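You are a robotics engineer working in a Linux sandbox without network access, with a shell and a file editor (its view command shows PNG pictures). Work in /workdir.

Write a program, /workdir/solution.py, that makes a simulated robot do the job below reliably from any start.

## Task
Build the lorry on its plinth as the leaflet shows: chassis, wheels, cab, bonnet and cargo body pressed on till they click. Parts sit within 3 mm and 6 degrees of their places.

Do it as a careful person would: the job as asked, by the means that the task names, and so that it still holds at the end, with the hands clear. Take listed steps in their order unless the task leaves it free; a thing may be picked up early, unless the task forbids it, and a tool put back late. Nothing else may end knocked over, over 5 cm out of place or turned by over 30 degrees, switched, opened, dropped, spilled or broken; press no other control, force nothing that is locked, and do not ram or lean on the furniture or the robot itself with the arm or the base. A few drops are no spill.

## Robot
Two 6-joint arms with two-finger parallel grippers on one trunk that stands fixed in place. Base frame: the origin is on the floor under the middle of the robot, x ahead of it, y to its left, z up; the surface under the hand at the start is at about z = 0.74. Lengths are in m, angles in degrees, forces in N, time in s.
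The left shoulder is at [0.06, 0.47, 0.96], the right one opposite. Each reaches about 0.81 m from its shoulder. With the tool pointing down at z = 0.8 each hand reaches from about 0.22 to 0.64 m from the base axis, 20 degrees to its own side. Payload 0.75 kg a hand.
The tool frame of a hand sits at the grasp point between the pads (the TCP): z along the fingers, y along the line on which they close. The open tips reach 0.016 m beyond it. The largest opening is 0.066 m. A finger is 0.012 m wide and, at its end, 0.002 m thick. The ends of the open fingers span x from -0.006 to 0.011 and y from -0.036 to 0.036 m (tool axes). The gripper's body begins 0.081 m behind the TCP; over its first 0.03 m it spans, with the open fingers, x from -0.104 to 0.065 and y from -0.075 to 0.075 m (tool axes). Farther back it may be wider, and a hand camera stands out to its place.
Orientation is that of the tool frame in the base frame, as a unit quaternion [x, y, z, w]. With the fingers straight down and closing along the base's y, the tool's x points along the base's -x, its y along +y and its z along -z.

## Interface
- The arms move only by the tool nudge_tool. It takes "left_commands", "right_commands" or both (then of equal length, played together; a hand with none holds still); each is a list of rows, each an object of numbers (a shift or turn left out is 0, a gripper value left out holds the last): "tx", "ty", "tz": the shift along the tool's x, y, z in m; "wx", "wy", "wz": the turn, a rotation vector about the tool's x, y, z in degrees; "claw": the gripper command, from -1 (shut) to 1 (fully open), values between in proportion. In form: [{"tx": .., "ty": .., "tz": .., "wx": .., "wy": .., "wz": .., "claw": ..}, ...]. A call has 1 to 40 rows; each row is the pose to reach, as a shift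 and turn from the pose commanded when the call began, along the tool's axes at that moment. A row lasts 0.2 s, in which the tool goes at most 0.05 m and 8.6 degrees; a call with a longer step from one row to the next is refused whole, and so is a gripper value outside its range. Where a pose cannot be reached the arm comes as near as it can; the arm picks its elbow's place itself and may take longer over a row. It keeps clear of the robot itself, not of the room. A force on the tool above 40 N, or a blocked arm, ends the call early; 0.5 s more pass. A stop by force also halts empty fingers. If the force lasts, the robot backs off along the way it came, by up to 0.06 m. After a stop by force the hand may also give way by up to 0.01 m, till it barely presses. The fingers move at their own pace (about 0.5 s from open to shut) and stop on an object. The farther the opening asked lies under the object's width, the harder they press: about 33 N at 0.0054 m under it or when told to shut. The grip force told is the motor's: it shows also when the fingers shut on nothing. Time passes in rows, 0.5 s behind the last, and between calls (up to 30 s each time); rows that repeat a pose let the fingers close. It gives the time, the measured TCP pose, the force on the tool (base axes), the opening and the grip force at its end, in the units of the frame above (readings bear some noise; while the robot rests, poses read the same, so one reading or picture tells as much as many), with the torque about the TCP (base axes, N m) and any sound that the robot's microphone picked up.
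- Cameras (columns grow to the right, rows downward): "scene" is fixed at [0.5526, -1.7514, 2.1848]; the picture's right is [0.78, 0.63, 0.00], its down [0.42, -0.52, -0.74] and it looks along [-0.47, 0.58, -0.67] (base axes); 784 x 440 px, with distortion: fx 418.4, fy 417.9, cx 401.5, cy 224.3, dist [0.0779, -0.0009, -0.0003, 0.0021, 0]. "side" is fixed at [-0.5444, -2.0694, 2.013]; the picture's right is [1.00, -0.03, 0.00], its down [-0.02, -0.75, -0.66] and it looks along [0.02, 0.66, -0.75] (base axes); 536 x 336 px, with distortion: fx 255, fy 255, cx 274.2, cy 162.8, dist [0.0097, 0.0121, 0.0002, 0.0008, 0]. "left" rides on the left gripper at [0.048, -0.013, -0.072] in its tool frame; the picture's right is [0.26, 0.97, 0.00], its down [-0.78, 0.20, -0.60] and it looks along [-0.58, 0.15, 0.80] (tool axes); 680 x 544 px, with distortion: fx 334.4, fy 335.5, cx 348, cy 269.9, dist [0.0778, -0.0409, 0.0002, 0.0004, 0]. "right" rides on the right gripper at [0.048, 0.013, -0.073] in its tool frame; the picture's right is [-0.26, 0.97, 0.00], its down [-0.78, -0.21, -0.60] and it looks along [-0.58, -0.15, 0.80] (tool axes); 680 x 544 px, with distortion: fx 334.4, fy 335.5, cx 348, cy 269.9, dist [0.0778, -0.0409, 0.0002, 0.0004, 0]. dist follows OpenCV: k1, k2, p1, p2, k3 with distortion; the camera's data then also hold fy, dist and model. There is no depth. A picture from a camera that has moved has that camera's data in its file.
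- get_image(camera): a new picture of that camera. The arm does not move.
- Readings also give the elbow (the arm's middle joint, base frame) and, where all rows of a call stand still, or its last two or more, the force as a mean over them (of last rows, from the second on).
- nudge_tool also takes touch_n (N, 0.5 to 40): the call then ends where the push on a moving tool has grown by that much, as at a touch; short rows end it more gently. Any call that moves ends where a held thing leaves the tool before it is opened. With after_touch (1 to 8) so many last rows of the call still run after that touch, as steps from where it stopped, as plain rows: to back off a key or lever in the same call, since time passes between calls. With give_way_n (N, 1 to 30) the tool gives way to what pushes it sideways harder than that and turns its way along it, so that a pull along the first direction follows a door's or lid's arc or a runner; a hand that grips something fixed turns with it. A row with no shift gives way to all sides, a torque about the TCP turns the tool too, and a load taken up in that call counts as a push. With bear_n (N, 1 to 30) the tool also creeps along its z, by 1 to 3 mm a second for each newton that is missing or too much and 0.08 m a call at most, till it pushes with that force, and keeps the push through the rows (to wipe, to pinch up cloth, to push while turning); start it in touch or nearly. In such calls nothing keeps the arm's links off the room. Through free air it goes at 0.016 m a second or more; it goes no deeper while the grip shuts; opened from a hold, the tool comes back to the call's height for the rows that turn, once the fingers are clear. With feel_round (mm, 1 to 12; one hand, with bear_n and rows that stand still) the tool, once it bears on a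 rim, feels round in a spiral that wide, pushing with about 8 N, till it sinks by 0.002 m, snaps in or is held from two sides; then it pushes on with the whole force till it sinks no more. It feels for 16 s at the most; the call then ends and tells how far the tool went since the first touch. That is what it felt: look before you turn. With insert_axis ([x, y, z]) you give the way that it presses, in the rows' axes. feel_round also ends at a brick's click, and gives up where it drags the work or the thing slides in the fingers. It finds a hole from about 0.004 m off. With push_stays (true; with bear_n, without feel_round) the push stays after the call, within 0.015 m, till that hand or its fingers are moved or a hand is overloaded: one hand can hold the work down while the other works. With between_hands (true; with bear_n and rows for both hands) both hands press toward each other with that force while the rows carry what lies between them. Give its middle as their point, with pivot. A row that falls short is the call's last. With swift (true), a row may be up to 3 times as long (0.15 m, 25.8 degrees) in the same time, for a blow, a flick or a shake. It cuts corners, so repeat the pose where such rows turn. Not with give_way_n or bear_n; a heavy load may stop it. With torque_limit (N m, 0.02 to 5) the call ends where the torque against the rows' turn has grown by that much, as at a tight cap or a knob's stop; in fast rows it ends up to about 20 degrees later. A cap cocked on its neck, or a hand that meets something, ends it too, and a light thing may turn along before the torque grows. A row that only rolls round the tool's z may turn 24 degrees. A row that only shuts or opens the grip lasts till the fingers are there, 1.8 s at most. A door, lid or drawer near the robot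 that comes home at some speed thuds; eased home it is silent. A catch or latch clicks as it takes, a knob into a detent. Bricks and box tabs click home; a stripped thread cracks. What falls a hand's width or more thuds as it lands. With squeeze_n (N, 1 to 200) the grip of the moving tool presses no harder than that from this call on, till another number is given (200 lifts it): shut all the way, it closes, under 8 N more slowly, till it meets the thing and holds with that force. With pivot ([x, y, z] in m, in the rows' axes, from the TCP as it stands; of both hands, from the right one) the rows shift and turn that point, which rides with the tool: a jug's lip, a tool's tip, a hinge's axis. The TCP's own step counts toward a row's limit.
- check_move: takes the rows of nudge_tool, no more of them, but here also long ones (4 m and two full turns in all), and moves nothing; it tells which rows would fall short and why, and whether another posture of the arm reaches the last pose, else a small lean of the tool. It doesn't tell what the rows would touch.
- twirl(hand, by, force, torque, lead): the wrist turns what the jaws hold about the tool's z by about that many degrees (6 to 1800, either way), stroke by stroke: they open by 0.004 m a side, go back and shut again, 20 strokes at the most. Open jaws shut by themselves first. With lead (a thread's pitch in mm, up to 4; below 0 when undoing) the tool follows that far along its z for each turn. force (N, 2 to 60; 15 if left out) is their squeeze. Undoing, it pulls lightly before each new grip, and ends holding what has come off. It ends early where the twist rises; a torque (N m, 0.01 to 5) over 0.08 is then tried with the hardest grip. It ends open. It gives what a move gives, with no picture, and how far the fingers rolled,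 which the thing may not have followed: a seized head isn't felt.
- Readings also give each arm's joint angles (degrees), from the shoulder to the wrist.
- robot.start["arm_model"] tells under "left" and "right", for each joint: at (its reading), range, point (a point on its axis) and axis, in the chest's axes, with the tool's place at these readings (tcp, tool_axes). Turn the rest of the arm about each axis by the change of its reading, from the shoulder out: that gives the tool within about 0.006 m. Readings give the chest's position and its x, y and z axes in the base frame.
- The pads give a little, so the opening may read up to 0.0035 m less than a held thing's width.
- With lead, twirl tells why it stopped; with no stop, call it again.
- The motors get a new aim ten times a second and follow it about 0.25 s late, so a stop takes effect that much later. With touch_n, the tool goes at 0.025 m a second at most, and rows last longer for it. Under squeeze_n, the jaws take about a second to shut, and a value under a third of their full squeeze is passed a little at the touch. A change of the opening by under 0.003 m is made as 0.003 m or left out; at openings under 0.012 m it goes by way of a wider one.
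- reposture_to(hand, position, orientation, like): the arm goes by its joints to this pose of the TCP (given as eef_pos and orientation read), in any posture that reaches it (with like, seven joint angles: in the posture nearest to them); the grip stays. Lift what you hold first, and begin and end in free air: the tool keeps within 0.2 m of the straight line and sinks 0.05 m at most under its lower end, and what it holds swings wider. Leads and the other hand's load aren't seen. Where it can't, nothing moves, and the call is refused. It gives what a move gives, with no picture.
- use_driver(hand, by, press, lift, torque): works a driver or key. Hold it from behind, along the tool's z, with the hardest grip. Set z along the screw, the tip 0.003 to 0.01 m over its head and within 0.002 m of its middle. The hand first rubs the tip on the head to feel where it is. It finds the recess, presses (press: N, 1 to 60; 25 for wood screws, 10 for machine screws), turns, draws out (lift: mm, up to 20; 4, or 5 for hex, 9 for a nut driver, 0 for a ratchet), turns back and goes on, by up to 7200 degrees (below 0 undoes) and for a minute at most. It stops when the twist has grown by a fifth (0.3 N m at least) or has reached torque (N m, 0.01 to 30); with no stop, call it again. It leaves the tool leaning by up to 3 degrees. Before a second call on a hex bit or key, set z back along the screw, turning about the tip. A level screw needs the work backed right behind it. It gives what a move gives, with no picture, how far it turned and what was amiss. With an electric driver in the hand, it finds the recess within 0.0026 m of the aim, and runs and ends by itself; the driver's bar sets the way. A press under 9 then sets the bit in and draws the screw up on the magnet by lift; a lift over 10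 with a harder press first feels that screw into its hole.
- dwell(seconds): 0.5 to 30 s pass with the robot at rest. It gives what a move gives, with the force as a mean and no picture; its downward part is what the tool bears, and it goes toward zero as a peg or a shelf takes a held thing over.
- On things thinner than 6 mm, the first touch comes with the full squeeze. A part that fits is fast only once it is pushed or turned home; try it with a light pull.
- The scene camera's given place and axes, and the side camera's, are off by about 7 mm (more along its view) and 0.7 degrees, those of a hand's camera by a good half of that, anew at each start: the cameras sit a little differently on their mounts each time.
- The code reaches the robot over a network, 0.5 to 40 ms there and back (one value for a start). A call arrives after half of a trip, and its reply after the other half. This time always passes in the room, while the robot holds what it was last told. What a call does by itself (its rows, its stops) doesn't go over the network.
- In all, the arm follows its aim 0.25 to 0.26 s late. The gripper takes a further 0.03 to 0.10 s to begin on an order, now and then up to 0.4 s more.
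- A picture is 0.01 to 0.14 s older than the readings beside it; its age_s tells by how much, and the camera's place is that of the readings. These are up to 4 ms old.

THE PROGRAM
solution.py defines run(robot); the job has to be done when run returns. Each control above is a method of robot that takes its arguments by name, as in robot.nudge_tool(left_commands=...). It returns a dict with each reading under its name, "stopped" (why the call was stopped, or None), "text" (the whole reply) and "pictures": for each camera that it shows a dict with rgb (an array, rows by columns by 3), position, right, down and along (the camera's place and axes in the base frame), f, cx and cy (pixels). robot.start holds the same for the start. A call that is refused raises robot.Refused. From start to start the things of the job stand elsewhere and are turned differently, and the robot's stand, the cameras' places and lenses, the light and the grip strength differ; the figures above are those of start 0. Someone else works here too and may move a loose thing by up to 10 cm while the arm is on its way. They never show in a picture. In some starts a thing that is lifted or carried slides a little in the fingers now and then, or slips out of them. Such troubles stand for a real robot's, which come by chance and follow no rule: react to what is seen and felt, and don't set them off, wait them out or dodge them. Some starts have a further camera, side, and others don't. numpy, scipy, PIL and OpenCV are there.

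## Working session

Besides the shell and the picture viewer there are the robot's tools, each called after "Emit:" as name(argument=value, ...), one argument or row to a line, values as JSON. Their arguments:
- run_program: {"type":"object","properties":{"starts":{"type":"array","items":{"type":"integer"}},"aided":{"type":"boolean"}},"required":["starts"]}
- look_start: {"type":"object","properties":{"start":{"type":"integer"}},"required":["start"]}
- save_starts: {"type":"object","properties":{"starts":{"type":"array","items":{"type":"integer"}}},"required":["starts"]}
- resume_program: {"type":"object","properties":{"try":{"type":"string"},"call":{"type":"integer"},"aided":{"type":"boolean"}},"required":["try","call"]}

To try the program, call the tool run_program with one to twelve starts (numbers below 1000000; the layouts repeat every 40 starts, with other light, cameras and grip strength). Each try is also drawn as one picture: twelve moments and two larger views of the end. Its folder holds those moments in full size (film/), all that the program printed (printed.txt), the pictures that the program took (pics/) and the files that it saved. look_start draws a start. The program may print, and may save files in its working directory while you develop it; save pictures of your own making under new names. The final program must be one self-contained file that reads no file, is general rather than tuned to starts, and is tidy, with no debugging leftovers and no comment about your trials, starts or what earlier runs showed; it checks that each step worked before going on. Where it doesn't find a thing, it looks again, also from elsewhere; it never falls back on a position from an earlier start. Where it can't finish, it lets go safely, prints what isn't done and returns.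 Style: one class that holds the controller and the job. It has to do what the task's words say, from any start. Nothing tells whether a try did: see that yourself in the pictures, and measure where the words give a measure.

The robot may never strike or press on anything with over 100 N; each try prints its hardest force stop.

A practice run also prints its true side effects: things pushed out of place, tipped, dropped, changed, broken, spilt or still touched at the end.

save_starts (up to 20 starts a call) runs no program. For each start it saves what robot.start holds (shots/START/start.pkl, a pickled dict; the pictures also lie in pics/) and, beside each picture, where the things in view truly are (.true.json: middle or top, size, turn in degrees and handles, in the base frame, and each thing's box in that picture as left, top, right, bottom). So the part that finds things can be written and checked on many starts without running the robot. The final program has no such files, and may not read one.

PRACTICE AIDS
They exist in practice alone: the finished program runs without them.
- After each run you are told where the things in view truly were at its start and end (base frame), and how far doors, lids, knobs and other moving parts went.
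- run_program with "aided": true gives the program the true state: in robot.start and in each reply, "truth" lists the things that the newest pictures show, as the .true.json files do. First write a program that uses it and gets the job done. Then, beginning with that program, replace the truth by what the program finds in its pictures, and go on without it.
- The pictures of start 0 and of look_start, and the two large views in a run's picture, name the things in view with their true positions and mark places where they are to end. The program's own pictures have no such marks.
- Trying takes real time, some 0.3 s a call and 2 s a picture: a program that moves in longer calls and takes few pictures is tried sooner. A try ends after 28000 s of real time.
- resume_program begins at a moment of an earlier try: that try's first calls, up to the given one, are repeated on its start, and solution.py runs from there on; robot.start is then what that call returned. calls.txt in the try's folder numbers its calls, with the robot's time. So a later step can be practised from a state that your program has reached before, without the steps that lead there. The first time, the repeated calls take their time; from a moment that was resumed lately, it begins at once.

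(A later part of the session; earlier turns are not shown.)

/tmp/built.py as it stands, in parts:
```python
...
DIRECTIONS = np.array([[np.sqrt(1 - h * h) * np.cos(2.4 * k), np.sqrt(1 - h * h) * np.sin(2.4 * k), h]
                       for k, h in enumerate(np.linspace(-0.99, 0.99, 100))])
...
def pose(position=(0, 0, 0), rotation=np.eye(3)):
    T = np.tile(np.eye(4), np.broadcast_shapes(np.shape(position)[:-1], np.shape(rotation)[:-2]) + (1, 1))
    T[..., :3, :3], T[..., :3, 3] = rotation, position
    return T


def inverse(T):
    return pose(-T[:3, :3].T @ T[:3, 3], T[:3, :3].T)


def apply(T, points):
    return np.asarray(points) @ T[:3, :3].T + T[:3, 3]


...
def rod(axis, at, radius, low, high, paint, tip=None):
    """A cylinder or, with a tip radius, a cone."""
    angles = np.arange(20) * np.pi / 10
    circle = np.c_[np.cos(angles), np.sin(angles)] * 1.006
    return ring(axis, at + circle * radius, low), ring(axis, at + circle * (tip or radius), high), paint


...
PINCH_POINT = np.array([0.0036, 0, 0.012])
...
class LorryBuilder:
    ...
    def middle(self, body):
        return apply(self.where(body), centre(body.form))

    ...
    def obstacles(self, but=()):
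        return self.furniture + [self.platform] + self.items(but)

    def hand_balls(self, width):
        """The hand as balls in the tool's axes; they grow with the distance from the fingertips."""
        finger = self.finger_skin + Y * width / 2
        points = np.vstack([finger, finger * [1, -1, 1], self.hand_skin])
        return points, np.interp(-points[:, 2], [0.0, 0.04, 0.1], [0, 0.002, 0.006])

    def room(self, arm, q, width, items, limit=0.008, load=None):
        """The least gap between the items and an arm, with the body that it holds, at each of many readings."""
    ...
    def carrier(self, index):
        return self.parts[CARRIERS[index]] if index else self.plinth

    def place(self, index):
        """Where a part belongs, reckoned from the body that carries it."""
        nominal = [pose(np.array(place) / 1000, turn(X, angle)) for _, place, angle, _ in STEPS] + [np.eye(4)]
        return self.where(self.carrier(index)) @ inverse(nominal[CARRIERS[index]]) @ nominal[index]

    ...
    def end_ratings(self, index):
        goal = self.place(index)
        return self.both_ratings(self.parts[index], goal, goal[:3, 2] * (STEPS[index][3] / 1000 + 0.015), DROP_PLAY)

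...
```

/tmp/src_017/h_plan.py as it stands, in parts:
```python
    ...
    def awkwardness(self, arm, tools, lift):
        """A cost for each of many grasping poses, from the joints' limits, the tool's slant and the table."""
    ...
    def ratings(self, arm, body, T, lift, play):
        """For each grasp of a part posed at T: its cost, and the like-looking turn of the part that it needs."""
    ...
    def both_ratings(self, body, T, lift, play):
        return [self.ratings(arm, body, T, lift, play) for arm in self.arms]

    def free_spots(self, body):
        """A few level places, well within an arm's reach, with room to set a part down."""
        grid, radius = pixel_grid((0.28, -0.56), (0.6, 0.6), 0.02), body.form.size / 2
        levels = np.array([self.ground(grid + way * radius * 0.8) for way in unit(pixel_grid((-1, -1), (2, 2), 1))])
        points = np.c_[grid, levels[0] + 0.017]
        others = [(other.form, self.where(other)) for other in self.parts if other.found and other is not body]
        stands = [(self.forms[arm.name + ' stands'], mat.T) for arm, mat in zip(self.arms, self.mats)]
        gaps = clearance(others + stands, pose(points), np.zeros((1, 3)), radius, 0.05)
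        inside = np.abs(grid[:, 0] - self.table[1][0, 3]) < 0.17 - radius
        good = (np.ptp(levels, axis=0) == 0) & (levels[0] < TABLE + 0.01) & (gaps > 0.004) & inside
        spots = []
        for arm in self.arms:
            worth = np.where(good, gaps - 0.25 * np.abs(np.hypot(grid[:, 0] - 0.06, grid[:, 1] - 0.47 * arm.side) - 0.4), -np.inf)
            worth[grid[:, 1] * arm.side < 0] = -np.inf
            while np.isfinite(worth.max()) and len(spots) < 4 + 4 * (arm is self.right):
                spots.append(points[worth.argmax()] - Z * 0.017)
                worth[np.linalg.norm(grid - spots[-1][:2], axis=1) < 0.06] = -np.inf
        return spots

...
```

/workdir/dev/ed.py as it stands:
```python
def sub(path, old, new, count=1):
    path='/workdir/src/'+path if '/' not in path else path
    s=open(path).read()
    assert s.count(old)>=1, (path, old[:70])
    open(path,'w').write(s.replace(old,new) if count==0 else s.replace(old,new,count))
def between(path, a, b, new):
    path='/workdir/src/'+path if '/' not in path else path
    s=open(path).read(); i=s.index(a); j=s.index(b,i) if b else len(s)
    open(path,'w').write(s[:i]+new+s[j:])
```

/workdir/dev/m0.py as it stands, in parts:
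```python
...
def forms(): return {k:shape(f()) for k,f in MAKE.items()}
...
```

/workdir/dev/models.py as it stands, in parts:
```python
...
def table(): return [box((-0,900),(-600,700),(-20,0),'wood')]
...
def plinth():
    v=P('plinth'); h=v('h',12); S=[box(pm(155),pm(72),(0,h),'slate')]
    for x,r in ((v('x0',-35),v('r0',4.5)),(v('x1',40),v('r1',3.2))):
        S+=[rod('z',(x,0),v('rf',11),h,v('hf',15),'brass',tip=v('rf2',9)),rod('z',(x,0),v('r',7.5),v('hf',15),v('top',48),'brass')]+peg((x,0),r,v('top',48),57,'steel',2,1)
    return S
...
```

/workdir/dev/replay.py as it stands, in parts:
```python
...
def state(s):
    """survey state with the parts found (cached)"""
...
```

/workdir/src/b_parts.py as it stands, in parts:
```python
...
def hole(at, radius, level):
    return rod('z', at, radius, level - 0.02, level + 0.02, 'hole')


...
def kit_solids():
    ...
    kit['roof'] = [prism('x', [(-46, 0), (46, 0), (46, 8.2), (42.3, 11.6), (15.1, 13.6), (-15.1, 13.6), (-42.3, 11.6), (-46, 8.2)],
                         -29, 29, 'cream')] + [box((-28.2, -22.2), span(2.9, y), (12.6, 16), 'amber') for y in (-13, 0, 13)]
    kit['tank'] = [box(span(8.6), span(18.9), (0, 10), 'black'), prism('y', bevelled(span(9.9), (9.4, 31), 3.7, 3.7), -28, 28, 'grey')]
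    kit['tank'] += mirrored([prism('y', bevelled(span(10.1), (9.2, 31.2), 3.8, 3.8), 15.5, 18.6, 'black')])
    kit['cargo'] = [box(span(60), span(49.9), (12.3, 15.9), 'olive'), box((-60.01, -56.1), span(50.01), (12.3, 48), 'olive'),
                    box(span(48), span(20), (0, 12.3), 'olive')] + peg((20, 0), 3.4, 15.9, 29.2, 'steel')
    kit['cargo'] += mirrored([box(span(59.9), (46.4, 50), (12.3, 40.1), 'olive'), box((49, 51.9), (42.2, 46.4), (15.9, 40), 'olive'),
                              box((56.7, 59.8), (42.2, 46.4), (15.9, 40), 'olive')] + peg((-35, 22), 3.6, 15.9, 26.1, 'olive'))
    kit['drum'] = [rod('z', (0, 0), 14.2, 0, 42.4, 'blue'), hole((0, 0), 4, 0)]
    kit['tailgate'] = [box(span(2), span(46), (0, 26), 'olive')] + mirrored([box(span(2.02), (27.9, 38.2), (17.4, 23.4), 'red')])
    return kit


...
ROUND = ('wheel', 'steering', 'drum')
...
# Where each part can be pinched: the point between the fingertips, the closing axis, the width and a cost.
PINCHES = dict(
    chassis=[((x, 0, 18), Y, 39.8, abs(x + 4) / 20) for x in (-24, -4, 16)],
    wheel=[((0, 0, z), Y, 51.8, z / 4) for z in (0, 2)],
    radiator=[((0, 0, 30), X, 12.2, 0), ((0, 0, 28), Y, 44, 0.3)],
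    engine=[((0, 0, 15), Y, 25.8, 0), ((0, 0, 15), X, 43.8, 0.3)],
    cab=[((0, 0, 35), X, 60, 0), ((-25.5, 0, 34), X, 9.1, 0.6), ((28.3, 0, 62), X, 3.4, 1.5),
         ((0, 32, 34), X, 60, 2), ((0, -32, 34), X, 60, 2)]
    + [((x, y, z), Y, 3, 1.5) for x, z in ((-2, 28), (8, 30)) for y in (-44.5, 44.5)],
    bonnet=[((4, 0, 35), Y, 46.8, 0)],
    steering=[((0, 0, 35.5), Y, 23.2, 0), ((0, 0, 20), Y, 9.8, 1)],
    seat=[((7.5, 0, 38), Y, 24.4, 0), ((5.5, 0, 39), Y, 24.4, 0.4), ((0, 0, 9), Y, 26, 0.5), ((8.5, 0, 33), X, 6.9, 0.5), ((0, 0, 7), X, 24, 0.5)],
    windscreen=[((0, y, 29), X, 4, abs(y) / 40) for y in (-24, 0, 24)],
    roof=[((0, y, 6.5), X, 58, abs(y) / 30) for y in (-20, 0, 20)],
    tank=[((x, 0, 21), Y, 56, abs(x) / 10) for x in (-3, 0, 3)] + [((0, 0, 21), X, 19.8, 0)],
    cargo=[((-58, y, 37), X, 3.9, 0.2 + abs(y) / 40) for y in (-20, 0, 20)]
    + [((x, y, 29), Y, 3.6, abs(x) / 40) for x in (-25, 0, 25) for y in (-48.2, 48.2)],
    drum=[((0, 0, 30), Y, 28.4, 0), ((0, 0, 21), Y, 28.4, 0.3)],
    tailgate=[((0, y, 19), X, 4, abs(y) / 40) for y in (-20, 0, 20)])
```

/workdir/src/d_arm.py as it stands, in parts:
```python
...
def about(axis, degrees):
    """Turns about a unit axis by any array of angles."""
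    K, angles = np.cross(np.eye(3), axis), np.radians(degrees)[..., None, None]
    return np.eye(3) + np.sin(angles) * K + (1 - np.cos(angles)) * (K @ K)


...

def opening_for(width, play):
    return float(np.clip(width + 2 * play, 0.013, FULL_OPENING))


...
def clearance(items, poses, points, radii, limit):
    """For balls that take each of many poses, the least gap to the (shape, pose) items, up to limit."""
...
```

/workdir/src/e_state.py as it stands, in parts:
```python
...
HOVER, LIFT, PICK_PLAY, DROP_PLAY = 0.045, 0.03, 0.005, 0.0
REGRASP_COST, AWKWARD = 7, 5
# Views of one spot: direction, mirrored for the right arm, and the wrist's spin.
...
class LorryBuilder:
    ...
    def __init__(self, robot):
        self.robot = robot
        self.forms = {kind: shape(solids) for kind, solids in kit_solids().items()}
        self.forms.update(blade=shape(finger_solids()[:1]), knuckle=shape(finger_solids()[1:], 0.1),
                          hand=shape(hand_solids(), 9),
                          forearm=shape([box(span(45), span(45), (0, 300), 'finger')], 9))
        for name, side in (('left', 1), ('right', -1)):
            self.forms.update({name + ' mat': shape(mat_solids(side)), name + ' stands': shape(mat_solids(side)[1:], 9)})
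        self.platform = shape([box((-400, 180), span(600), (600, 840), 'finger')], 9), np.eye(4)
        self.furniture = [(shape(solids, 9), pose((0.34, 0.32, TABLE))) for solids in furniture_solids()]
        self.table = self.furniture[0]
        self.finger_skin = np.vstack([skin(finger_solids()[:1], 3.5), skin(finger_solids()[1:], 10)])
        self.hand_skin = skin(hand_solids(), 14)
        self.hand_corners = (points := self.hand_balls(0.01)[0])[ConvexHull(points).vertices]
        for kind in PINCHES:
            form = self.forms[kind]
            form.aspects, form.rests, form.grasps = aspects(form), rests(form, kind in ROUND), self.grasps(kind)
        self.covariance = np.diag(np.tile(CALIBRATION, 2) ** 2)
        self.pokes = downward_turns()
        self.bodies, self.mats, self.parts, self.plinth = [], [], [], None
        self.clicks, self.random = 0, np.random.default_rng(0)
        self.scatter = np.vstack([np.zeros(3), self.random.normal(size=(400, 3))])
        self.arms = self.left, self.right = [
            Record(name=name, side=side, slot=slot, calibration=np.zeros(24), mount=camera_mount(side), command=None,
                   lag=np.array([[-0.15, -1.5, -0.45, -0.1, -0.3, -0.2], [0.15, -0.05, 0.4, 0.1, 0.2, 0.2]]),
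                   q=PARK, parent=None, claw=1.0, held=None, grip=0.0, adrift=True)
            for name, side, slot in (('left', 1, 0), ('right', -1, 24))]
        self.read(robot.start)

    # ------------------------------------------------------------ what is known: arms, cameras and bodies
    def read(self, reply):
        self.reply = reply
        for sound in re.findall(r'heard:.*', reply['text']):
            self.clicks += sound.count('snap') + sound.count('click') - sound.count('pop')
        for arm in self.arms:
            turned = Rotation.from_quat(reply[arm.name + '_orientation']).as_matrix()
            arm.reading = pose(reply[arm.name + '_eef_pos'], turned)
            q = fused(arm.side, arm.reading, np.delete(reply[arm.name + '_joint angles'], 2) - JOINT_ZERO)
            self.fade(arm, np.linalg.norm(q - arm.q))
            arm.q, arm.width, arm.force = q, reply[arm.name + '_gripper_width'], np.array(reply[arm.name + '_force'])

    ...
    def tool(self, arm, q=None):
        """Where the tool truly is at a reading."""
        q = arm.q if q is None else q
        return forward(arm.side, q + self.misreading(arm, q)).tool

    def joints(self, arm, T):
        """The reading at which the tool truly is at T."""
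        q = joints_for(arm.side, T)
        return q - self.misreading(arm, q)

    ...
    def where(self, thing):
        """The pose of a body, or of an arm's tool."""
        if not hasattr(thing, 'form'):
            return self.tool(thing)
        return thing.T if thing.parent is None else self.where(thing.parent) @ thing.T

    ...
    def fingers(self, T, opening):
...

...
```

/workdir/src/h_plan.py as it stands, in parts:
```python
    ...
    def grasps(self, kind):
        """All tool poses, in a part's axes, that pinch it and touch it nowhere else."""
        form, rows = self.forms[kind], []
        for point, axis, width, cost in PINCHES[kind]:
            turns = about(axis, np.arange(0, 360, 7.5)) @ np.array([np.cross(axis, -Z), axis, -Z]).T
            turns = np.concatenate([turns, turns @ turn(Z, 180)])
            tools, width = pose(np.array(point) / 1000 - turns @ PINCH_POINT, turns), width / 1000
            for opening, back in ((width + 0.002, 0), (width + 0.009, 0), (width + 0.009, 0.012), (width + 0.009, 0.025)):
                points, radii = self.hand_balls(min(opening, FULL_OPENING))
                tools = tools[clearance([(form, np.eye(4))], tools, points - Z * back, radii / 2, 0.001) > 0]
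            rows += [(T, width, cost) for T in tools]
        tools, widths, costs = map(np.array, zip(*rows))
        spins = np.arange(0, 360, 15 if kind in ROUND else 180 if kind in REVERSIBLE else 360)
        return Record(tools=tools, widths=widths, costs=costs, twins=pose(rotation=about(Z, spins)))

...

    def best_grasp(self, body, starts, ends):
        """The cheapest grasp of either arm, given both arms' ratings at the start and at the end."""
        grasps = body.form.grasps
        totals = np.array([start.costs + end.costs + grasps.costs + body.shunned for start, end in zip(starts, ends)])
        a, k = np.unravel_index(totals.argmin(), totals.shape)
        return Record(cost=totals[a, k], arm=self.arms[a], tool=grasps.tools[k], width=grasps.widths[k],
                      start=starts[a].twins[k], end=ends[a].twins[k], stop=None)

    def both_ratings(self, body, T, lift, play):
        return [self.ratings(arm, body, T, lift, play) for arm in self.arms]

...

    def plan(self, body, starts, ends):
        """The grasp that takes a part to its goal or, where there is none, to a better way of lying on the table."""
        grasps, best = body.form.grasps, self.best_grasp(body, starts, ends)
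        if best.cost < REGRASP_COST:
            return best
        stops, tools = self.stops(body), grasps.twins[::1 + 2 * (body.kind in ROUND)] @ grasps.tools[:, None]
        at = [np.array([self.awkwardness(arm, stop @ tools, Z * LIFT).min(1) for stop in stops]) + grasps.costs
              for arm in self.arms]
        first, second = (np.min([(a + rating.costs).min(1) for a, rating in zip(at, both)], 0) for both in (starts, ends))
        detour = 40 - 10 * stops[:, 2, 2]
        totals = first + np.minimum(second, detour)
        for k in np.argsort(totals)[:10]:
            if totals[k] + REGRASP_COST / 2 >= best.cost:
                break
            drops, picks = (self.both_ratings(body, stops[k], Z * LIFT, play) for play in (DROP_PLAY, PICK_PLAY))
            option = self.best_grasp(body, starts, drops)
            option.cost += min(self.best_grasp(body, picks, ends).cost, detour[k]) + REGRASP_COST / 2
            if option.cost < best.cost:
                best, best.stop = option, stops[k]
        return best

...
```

```bash
cd /workdir; cp -r src dev/bak/src_024; cat > /tmp/e1.py <<'E'
from ed import *
# ---- kit
sub('b_parts.py', """    kit['drum'] = [rod('z', (0, 0), 14.2, 0, 42.4, 'blue'), hole((0, 0), 4, 0)]""",
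 """    kit['drum'] = [rod('z', (0, 0), 13.8, 0.05, 42.6, 'blue'), rod('z', (0, 0), 14.6, 0, 1.4, 'blue')]""")
between('b_parts.py', "PINCHES = dict(", None, '''PINCHES = dict(
    chassis=[((x, 0, 18), Y, 39.8, abs(x + 4) / 20) for x in (-24, -4, 16)],
    wheel=[((0, 0, 0), Y, 51.8, 0), ((0, 0, 2), Y, 51.8, 0.5), ((0, 17, 0), Z, 18.2, 3)],
    radiator=[((0, 0, 30), X, 12.2, 0), ((0, 0, 28), Y, 44, 0.3), ((0, 0, 12), X, 12.2, 1), ((0, 0, 12), Y, 44, 1.3)],
    engine=[((0, 0, 15), Y, 25.8, 0), ((0, 0, 15), X, 43.8, 0.3)],
    cab=[((0, 0, 35), X, 60, 0), ((-25.5, 0, 34), X, 9.1, 0.6), ((28.3, 0, 62), X, 3.4, 1.5)]
    + [((0, y, 34), X, 60, 2) for y in (-32, 32)] + [((x, y, 29), Y, 3, 1.5) for x in (-2, 8) for y in (-44.5, 44.5)],
    bonnet=[((4, 0, 35), Y, 46.8, 0)] + [((x, 0, 46.8), Z, 6.3, 3) for x in (-21, 28)],
    steering=[((0, 0, 35.5), Y, 23.2, 0), ((0, 0, 20), Y, 9.8, 1), ((0, 0, 12), Y, 9.8, 1.5)],
    seat=[((7.5, 0, 38), Y, 24.4, 0), ((5.5, 0, 39), Y, 24.4, 0.4), ((0, 0, 9), Y, 26, 0.5),
          ((8.5, 0, 33), X, 6.9, 0.5), ((0, 0, 7), X, 24, 0.5)],
    windscreen=[((0, y, 29), X, 4, abs(y) / 40) for y in (-24, 0, 24)]
    + [((x, y, 19), Z, 38, 1) for x in (-2.3, 2.3) for y in (-16, 16)],
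    roof=[((0, y, 6.5), X, 58, abs(y) / 30) for y in (-20, 0, 20)],
    tank=[((x, 0, 21), Y, 56, abs(x) / 10) for x in (-3, 0, 3)] + [((0, 0, 21), X, 19.8, 0)],
    cargo=[((-58, y, 37), X, 3.9, 0.2 + abs(y) / 40) for y in (-20, 0, 20)] + [((0, 0, 5), Y, 40, 2)]
    + [((x, y, 29), Y, 3.6, abs(x) / 40) for x in (-25, 0, 25) for y in (-48.2, 48.2)],
    drum=[((0, 0, 30), Y, 28, 0), ((0, 0, 21), Y, 28, 0.3), ((0, 0, 11), Y, 28, 1), ((0, 6, 21.3), Z, 42.6, 2)],
    tailgate=[((0, y, 19), X, 4, abs(y) / 40) for y in (-20, 0, 20)]
    + [((x, y, 13), Z, 26, 1) for x in (-2.3, 2.3) for y in (-18, 18)])
''')
# ---- plan
sub('h_plan.py', """            turns = about(axis, np.arange(0, 360, 7.5)) @ np.array([np.cross(axis, -Z), axis, -Z]).T
""", """            along = X if axis is Z else -Z
            turns = about(axis, np.arange(0, 360, 7.5)) @ np.array([np.cross(axis, along), axis, along]).T
""")
between('h_plan.py', "    def best_grasp(", "    def both_ratings", '''    def grasp(self, body, arm, k, start, end, cost):
        """One of a part's grasps, with the like-looking turns in which the part is taken up and put down."""
        grasps = body.form.grasps
        return Record(arm=arm, tool=grasps.tools[k], width=grasps.widths[k], start=start, end=end, cost=cost,
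                      stop=None, onward=None)

    def best_grasp(self, body, starts, ends):
        """The cheapest grasp of either arm, given both arms' ratings at the start and at the end."""
        totals = np.array([start.costs + end.costs for start, end in zip(starts, ends)])
        totals += body.form.grasps.costs + body.shunned
        a, k = np.unravel_index(totals.argmin(), totals.shape)
        return self.grasp(body, self.arms[a], k, starts[a].twins[k], ends[a].twins[k], totals[a, k])

''')
sub('h_plan.py', '''    def plan(self, body, starts, ends):
        """The grasp that takes a part to its goal or, where there is none, to a better way of lying on the table."""
        grasps, best = body.form.grasps, self.best_grasp(body, starts, ends)
        if best.cost < REGRASP_COST:
            return best
        stops,''', '''    def crowding(self, first, width, seconds, widths):
        """A cost for each of many grasps of a second hand, from how near it comes to a first one on the same part."""
        items, gaps = self.fingers(first, width + 0.003) + [(self.forms['hand'], first)], np.zeros(len(seconds))
        for other in set(widths):
            k = np.flatnonzero((widths == other) & (seconds[:, :3, 2] @ first[:3, 2] < 0.4))
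            gaps[k] = clearance(items, seconds[k], *self.hand_balls(other + 0.003), 0.008)
        return np.where(gaps > 0.002, 4 * (1 - gaps / 0.008) ** 2, np.inf)

    def meeting(self, body, giver, first, second):
        """The cost and the giver's pose of the best place in the air where a part passes from one grasp to another."""
        taker, across, items = self.other(giver), inverse(first) @ second, self.obstacles([body])
        tools, costs = giver.offers
        costs = costs + self.awkwardness(taker, tools @ across, 0 * Z)
        costs += 1.5 * (np.abs(tools[:, 1, 3] - self.plinth.T[1, 3]) < 0.1)
        order = np.argsort(costs)[:min(np.isfinite(costs).sum(), 200)]
        if not len(order):
            return np.inf, None
        tools, load = tools[order], Record(T=inverse(first), form=body.form)
        gaps = [self.room(arm, self.joints(arm, T @ pose(-Z * back)), 0.04, items, 0.025, held)
                for arm, T, held in ((giver, tools, load), (taker, tools @ across, None)) for back in (0, HOVER)]
        costs = np.where(np.min(gaps, 0) > 0.02, costs[order], np.inf)
        return costs.min(), tools[costs.argmin()]

    def relay(self, body, starts, ends):
        """The cheapest way to a part's goal on which it passes from hand to hand, once or twice."""
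        grasps = body.form.grasps
        own, twins = grasps.costs + body.shunned, grasps.twins[::1 + 2 * (body.kind in ROUND)]
        firsts, lasts = (np.array([rating.costs + own for rating in both]) for both in (starts, ends))
        ks = np.unique(np.concatenate([shortlist(grasps.tools, costs, 10) for costs in [*firsts, *lasts]]
                                      + [shortlist(grasps.tools, own + 3 * self.random.random(len(own)), 30)]))
        seconds, widths = (twins @ grasps.tools[ks, None]).reshape(-1, 4, 4), np.repeat(grasps.widths[ks], len(twins))
        links = np.array([self.crowding(grasps.tools[k], grasps.widths[k], seconds, widths) for k in ks])
        links = np.array([links.reshape(len(ks), len(ks), -1) + HANDOVER_COST] * 2)
        firsts, lasts, checked, best = firsts[:, ks], lasts[:, ks], set(), Record(cost=np.inf)
        for _ in range(24):
            passes, chains = links.min(3), []
            for a in (0, 1):
                once = firsts[a, :, None] + passes[a]
                for totals in (once + lasts[1 - a], (once + own[ks])[..., None] + passes[1 - a] + lasts[a]):
                    chains.append((totals.min(), a, np.unravel_index(totals.argmin(), totals.shape)))
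            cost, a, chain = min(chains)
            if cost >= best.cost:
                break
            hops = [((a + n) % 2, i, j, links[(a + n) % 2, i, j].argmin())
                    for n, (i, j) in enumerate(zip(chain, chain[1:]))]
            for b, i, j, t in set(hops) - checked:
                extra = self.meeting(body, self.arms[b], grasps.tools[ks[i]], twins[t] @ grasps.tools[ks[j]])[0]
                extra = max(extra - EASY_MEETING, 0)
                links[b, i, j, t] += extra
                cost += extra
                checked.add((b, i, j, t))
            if cost < best.cost:
                best = last = self.grasp(body, self.arms[a], ks[chain[0]], starts[a].twins[ks[chain[0]]], None, cost)
                for b, _, j, t in hops:
                    last.onward = self.grasp(body, self.arms[1 - b], ks[j], twins[t], ends[1 - b].twins[ks[j]], 0)
                    last = last.onward
        return best

    def plan(self, body, starts, ends):
        """The grasp that takes a part to its goal: directly, by way of the other hand, or by way of the table."""
        grasps, best = body.form.grasps, self.best_grasp(body, starts, ends)
        if best.cost > REGRASP_COST:
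            best = min(best, self.relay(body, starts, ends), key=lambda grasp: grasp.cost)
        if best.cost < REGRASP_COST:
            return best
        stops,''')
sub('d_arm.py', '''def opening_for(''', '''def offering_poses():
    """Tool poses in the air between the arms, in which one hand may hold a part out to the other."""
    turns = [Rotation.align_vectors([way], [Z])[0].as_matrix() for way in DIRECTIONS[DIRECTIONS[:, 2] < 0.2]]
    turns = (np.array(turns)[:, None] @ about(Z, np.arange(0, 360, 22.5))).reshape(-1, 3, 3)
    places = [(x, y, z) for x in (0.3, 0.36, 0.42) for y in (-0.12, -0.06, 0, 0.08, 0.18) for z in (0.86, 0.92, 0.98)]
    return pose(np.array(places)[:, None], turns).reshape(-1, 4, 4)


def shortlist(tools, costs, count):
    """The indices of the cheapest few tool poses that differ clearly from each other."""
    kept, left = [], np.argsort(costs)[:np.isfinite(costs).sum()]
    while len(left) and len(kept) < count:
        kept.append(left[0])
        left = left[np.linalg.norm((tools[left] - tools[left[0]]) * [1, 1, 1, 50], axis=(1, 2)) > 0.5]
    return np.array(kept, int)


def opening_for(''')
sub('e_state.py', "REGRASP_COST, AWKWARD = 7, 5", "REGRASP_COST, HANDOVER_COST, EASY_MEETING, AWKWARD = 7, 3, 4, 5")
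sub('e_state.py', """        self.read(robot.start)
""", """        for arm in self.arms:
            tools = offering_poses()
            costs = self.awkwardness(arm, tools, 0 * Z) + 8 * (tools[:, 2, 3] - tools[0, 2, 3])
            arm.offers = tools[costs < 6], costs[costs < 6]
        self.read(robot.start)
""")
E
dev/py /tmp/e1.py; cat > /tmp/p1.py <<'E'
from replay import *
for s in map(int,sys.argv[1:]):
    t=time.time(); b=state(s); print('START',s,'init %.0f'%(time.time()-t),[len(a.offers[0]) for a in b.arms],b.plinth.T[:3,3])
    b.plinth.T[0,3]=max(b.table[1][0,3]-0.08,.35)
    for i,body in enumerate(b.parts):
        t=time.time(); starts,ends=b.both_ratings(body,b.where(body),Z*LIFT,PICK_PLAY),b.end_ratings(i); g=b.best_grasp(body,starts,ends); t1=time.time()
        out='%d %s up%.1f n%d direct %s %.1f starts %s ends %s (%.0fs)'%(i,body.kind,body.T[2,2],len(body.form.grasps.tools),g.arm.name,g.cost,np.round([r.costs.min() for r in starts],1),np.round([r.costs.min() for r in ends],1),t1-t)
        if g.cost>5:
            r=b.relay(body,starts,ends); out+=' relay %.1f'%r.cost
            while np.isfinite(r.cost) and r.onward:
                c,T=b.meeting(body,r.arm,r.tool,r.onward.start@r.onward.tool); out+=' %s>(%.1f at %s ang %.0f)'%(r.arm.name,c,T[:3,3],np.degrees(np.arccos(r.tool[:3,2]@(r.onward.start@r.onward.tool)[:3,2]))); r=r.onward
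            out+=' (%.0fs)'%(time.time()-t1); b.relay,keep=(lambda *a:Record(cost=np.inf)),b.relay; t1=time.time(); out+=' table %.1f (%.0fs)'%(b.plan(body,starts,ends).cost,time.time()-t1); b.relay=keep
            print(out,flush=True)
        T=b.place(i); body.parent=b.carrier(i); body.T=inverse(b.where(body.parent))@T; body.fitted=True
E
(dev/py /tmp/p1.py 13 5 > /tmp/p13.out 2>&1 &); dev/py /tmp/p1.py 6 11; sleep 5; cat /tmp/p13.out
```

```text
START 6 init 4 [16868, 15426] [0.47 0.07 0.74]
13 roof up1.0 n288 direct left inf starts [inf inf] ends [1.  2.1] (0s) relay inf (0s) table inf (0s)
18 wheel up1.0 n288 direct left inf starts [inf 0.2] ends [0.4 inf] (5s) relay inf (2s) table 9.5 (1s)
START 11 init 4 [16868, 15426] [0.55 0.06 0.74]
10 seat up-0.0 n444 direct left inf starts [0.2 inf] ends [3.5 4. ] (1s) relay 8.8 left>(1.8 at [ 0.3  -0.06  0.86] ang 95) (1s) table 44.6 (1s)
11 seat up1.0 n444 direct left inf starts [0.2 inf] ends [3.4 inf] (1s) relay 10.5 left>(1.3 at [ 0.36 -0.12  0.86] ang 75) right>(2.7 at [ 0.3  -0.06  0.86] ang 120) (1s) table 8.3 (1s)
12 windscreen up1.0 n672 direct left inf starts [inf inf] ends [0.2 0.6] (3s) relay inf (1s) table inf (0s)
13 roof up1.0 n288 direct left inf starts [inf inf] ends [1.4 3. ] (0s) relay inf (0s) table inf (0s)
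14 tank up1.0 n384 direct left inf starts [0.5 inf] ends [inf inf] (1s) relay inf (0s) table 34.3 (1s)
15 cargo up1.0 n302 direct left inf starts [inf 0.1] ends [0.6 inf] (0s) relay 5.0 right>(0.9 at [ 0.3  -0.12  0.86] ang 68) (1s) table 33.7 (1s)
16 drum up1.0 n384 direct left inf starts [inf 0.7] ends [0.6 inf] (5s) relay inf (2s) table 34.5 (1s)
17 drum up1.0 n384 direct left inf starts [inf 0.3] ends [2.6 inf] (7s) relay inf (1s) table 33.9 (1s)
18 wheel up1.0 n288 direct left inf starts [inf 0.3] ends [ 4. inf] (3s) relay inf (2s) table 34.1 (2s)
19 tailgate up1.0 n672 direct left inf starts [inf inf] ends [inf inf] (0s) relay inf (0s) table inf (0s)
START 13 init 4 [16868, 15426] [0.47 0.04 0.74]
7 cab up0.0 n368 direct left inf starts [inf inf] ends [0.1 0.3] (0s) relay inf (0s) table inf (1s)
10 seat up0.0 n444 direct left inf starts [0.1 inf] ends [3.4 3.5] (1s) relay 8.1 left>(1.0 at [ 0.3  -0.06  0.86] ang 67) (1s) table 11.3 (2s)
11 seat up0.0 n444 direct left inf starts [0.2 inf] ends [3.4 3.8] (1s) relay 8.3 left>(1.4 at [ 0.3  -0.06  0.86] ang 83) (1s) table 11.5 (2s)
14 tank up1.0 n384 direct left inf starts [0.3 inf] ends [2.1 inf] (2s) relay inf (0s) table 6.5 (1s)
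18 wheel up1.0 n288 direct left inf starts [inf 0.3] ends [0.6 inf] (5s) relay inf (2s) table 10.0 (2s)
START 5 init 4 [16868, 15426] [0.4  0.11 0.74]
10 seat up1.0 n444 direct left inf starts [0.1 inf] ends [inf inf] (1s) relay inf (0s) table 33.7 (1s)
11 seat up1.0 n444 direct left inf starts [0.1 inf] ends [inf inf] (1s) relay inf (0s) table 33.7 (1s)
13 roof up1.0 n288 direct right 5.4 starts [inf 2.1] ends [0.9 2.5] (0s) relay 9.7 right>(1.0 at [ 0.3  -0.06  0.86] ang 68) (1s) table 5.4 (0s)
18 wheel up1.0 n288 direct left inf starts [inf 0.1] ends [0.2 inf] (6s) relay inf (2s) table 5.7 (1s)
```

```bash
cd /workdir; cat > /tmp/e1.py <<'E'
from ed import *
between('h_plan.py', "        spots = []\n        for arm in self.arms:\n            worth", "        return spots", '''        spots, reaches = [], [np.linalg.norm(grid - [0.06, 0.47 * arm.side], axis=1) for arm in self.arms]
        for stretch in (np.maximum(*reaches) * 3, *np.abs(np.subtract(reaches, 0.4))):
            worth = np.where(good, gaps - 0.25 * stretch, -np.inf)
            for _ in range(3):
                if np.isfinite(worth.max()):
                    spots.append(points[worth.argmax()] - Z * 0.017)
                    worth[np.linalg.norm(grid - spots[-1][:2], axis=1) < 0.06] = -np.inf
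''')
sub('h_plan.py', "shortlist(grasps.tools, costs, 10)", "shortlist(grasps.tools, costs, 22)")
E
dev/py /tmp/e1.py; cat > /tmp/p2.py <<'E'
from replay import *
b=state(13); body=b.parts[7]; print(b.where(body), b.middle(body), b.table[1][:3,3])
for x in b.parts: 
    if np.linalg.norm(b.middle(x)-b.middle(body))<0.12: print(x.kind,b.middle(x))
for x in b.parts[:7]: x.found=False
g=body.form.grasps; tools=b.where(body)@g.tools
for arm in b.arms:
    c=b.awkwardness(arm,tools,Z*LIFT); r=b.ratings(arm,body,b.where(body),Z*LIFT,PICK_PLAY)
    pts=np.round(apply(np.eye(4),np.array([apply(T,PINCH_POINT) for T in g.tools]))*1e3)
    for p in np.unique(pts,axis=0):
        m=(pts==p).all(1); print(arm.name,p,m.sum(),np.round(c[m].min(),1),np.round(r.costs[m].min(),1), np.round(tools[m][:,2,2].min(),2))
E
dev/py /tmp/p2.py; grep -h 'survey: judge cab' runs/013_start27/log.txt runs/017_start13/log.txt | cut -c1-150; ls runs/017_start13/pics | head -20
```

```text
[[-0.   -0.96  0.27  0.56]
 [ 0.   -0.27 -0.96  0.37]
 [ 1.   -0.    0.    0.78]
 [ 0.    0.    0.    1.  ]] [0.58 0.33 0.78] [0.46 0.33 0.74]
cab [0.58 0.33 0.78]
steering [0.49 0.32 0.77]
left [-26.   0.  34.] 34 inf inf -0.0
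left [ -2. -44.  29.] 7 inf inf -0.13
left [-2. 44. 29.] 7 inf inf -0.13
left [  0. -32.  34.] 94 inf inf -0.0
left [ 0.  0. 35.] 96 inf inf -0.0
left [ 0. 32. 34.] 94 inf inf -0.0
left [  8. -44.  29.] 7 inf inf 0.13
left [ 8. 44. 29.] 7 inf inf 0.13
left [28.  0. 62.] 22 inf inf -0.0
right [-26.   0.  34.] 34 inf inf -0.0
right [ -2. -44.  29.] 7 inf inf -0.13
right [-2. 44. 29.] 7 inf inf -0.13
right [  0. -32.  34.] 94 inf inf -0.0
right [ 0.  0. 35.] 96 inf inf -0.0
right [ 0. 32. 34.] 94 inf inf -0.0
right [  8. -44.  29.] 7 inf inf 0.13
right [ 8. 44. 29.] 7 inf inf 0.13
right [28.  0. 62.] 22 inf inf -0.0
   85 survey: judge cab found True sure True at [577.2 325.6 778.1] up [10.  0.  0.] | 10137(c9246 s0.70 n2247) 8441(c7864 s0.62 n1818) 4762(c7170 s0.
   96 survey: judge cab found True sure True at [575.6 327.9 778.1] up [10. -0.  0.] | 8620(c7758 s0.71 n2103) 3397(c6080 s0.31 n1893) 3130(c4104 s0.3
000_left.json
000_left.png
000_right.json
000_right.png
000_scene.json
000_scene.png
000_side.json
000_side.png
006_left.json
006_left.png
010_left.json
010_left.png
015_left.json
015_left.png
019_left.json
019_left.png
022_left.json
022_left.png
026_left.json
026_left.png
```

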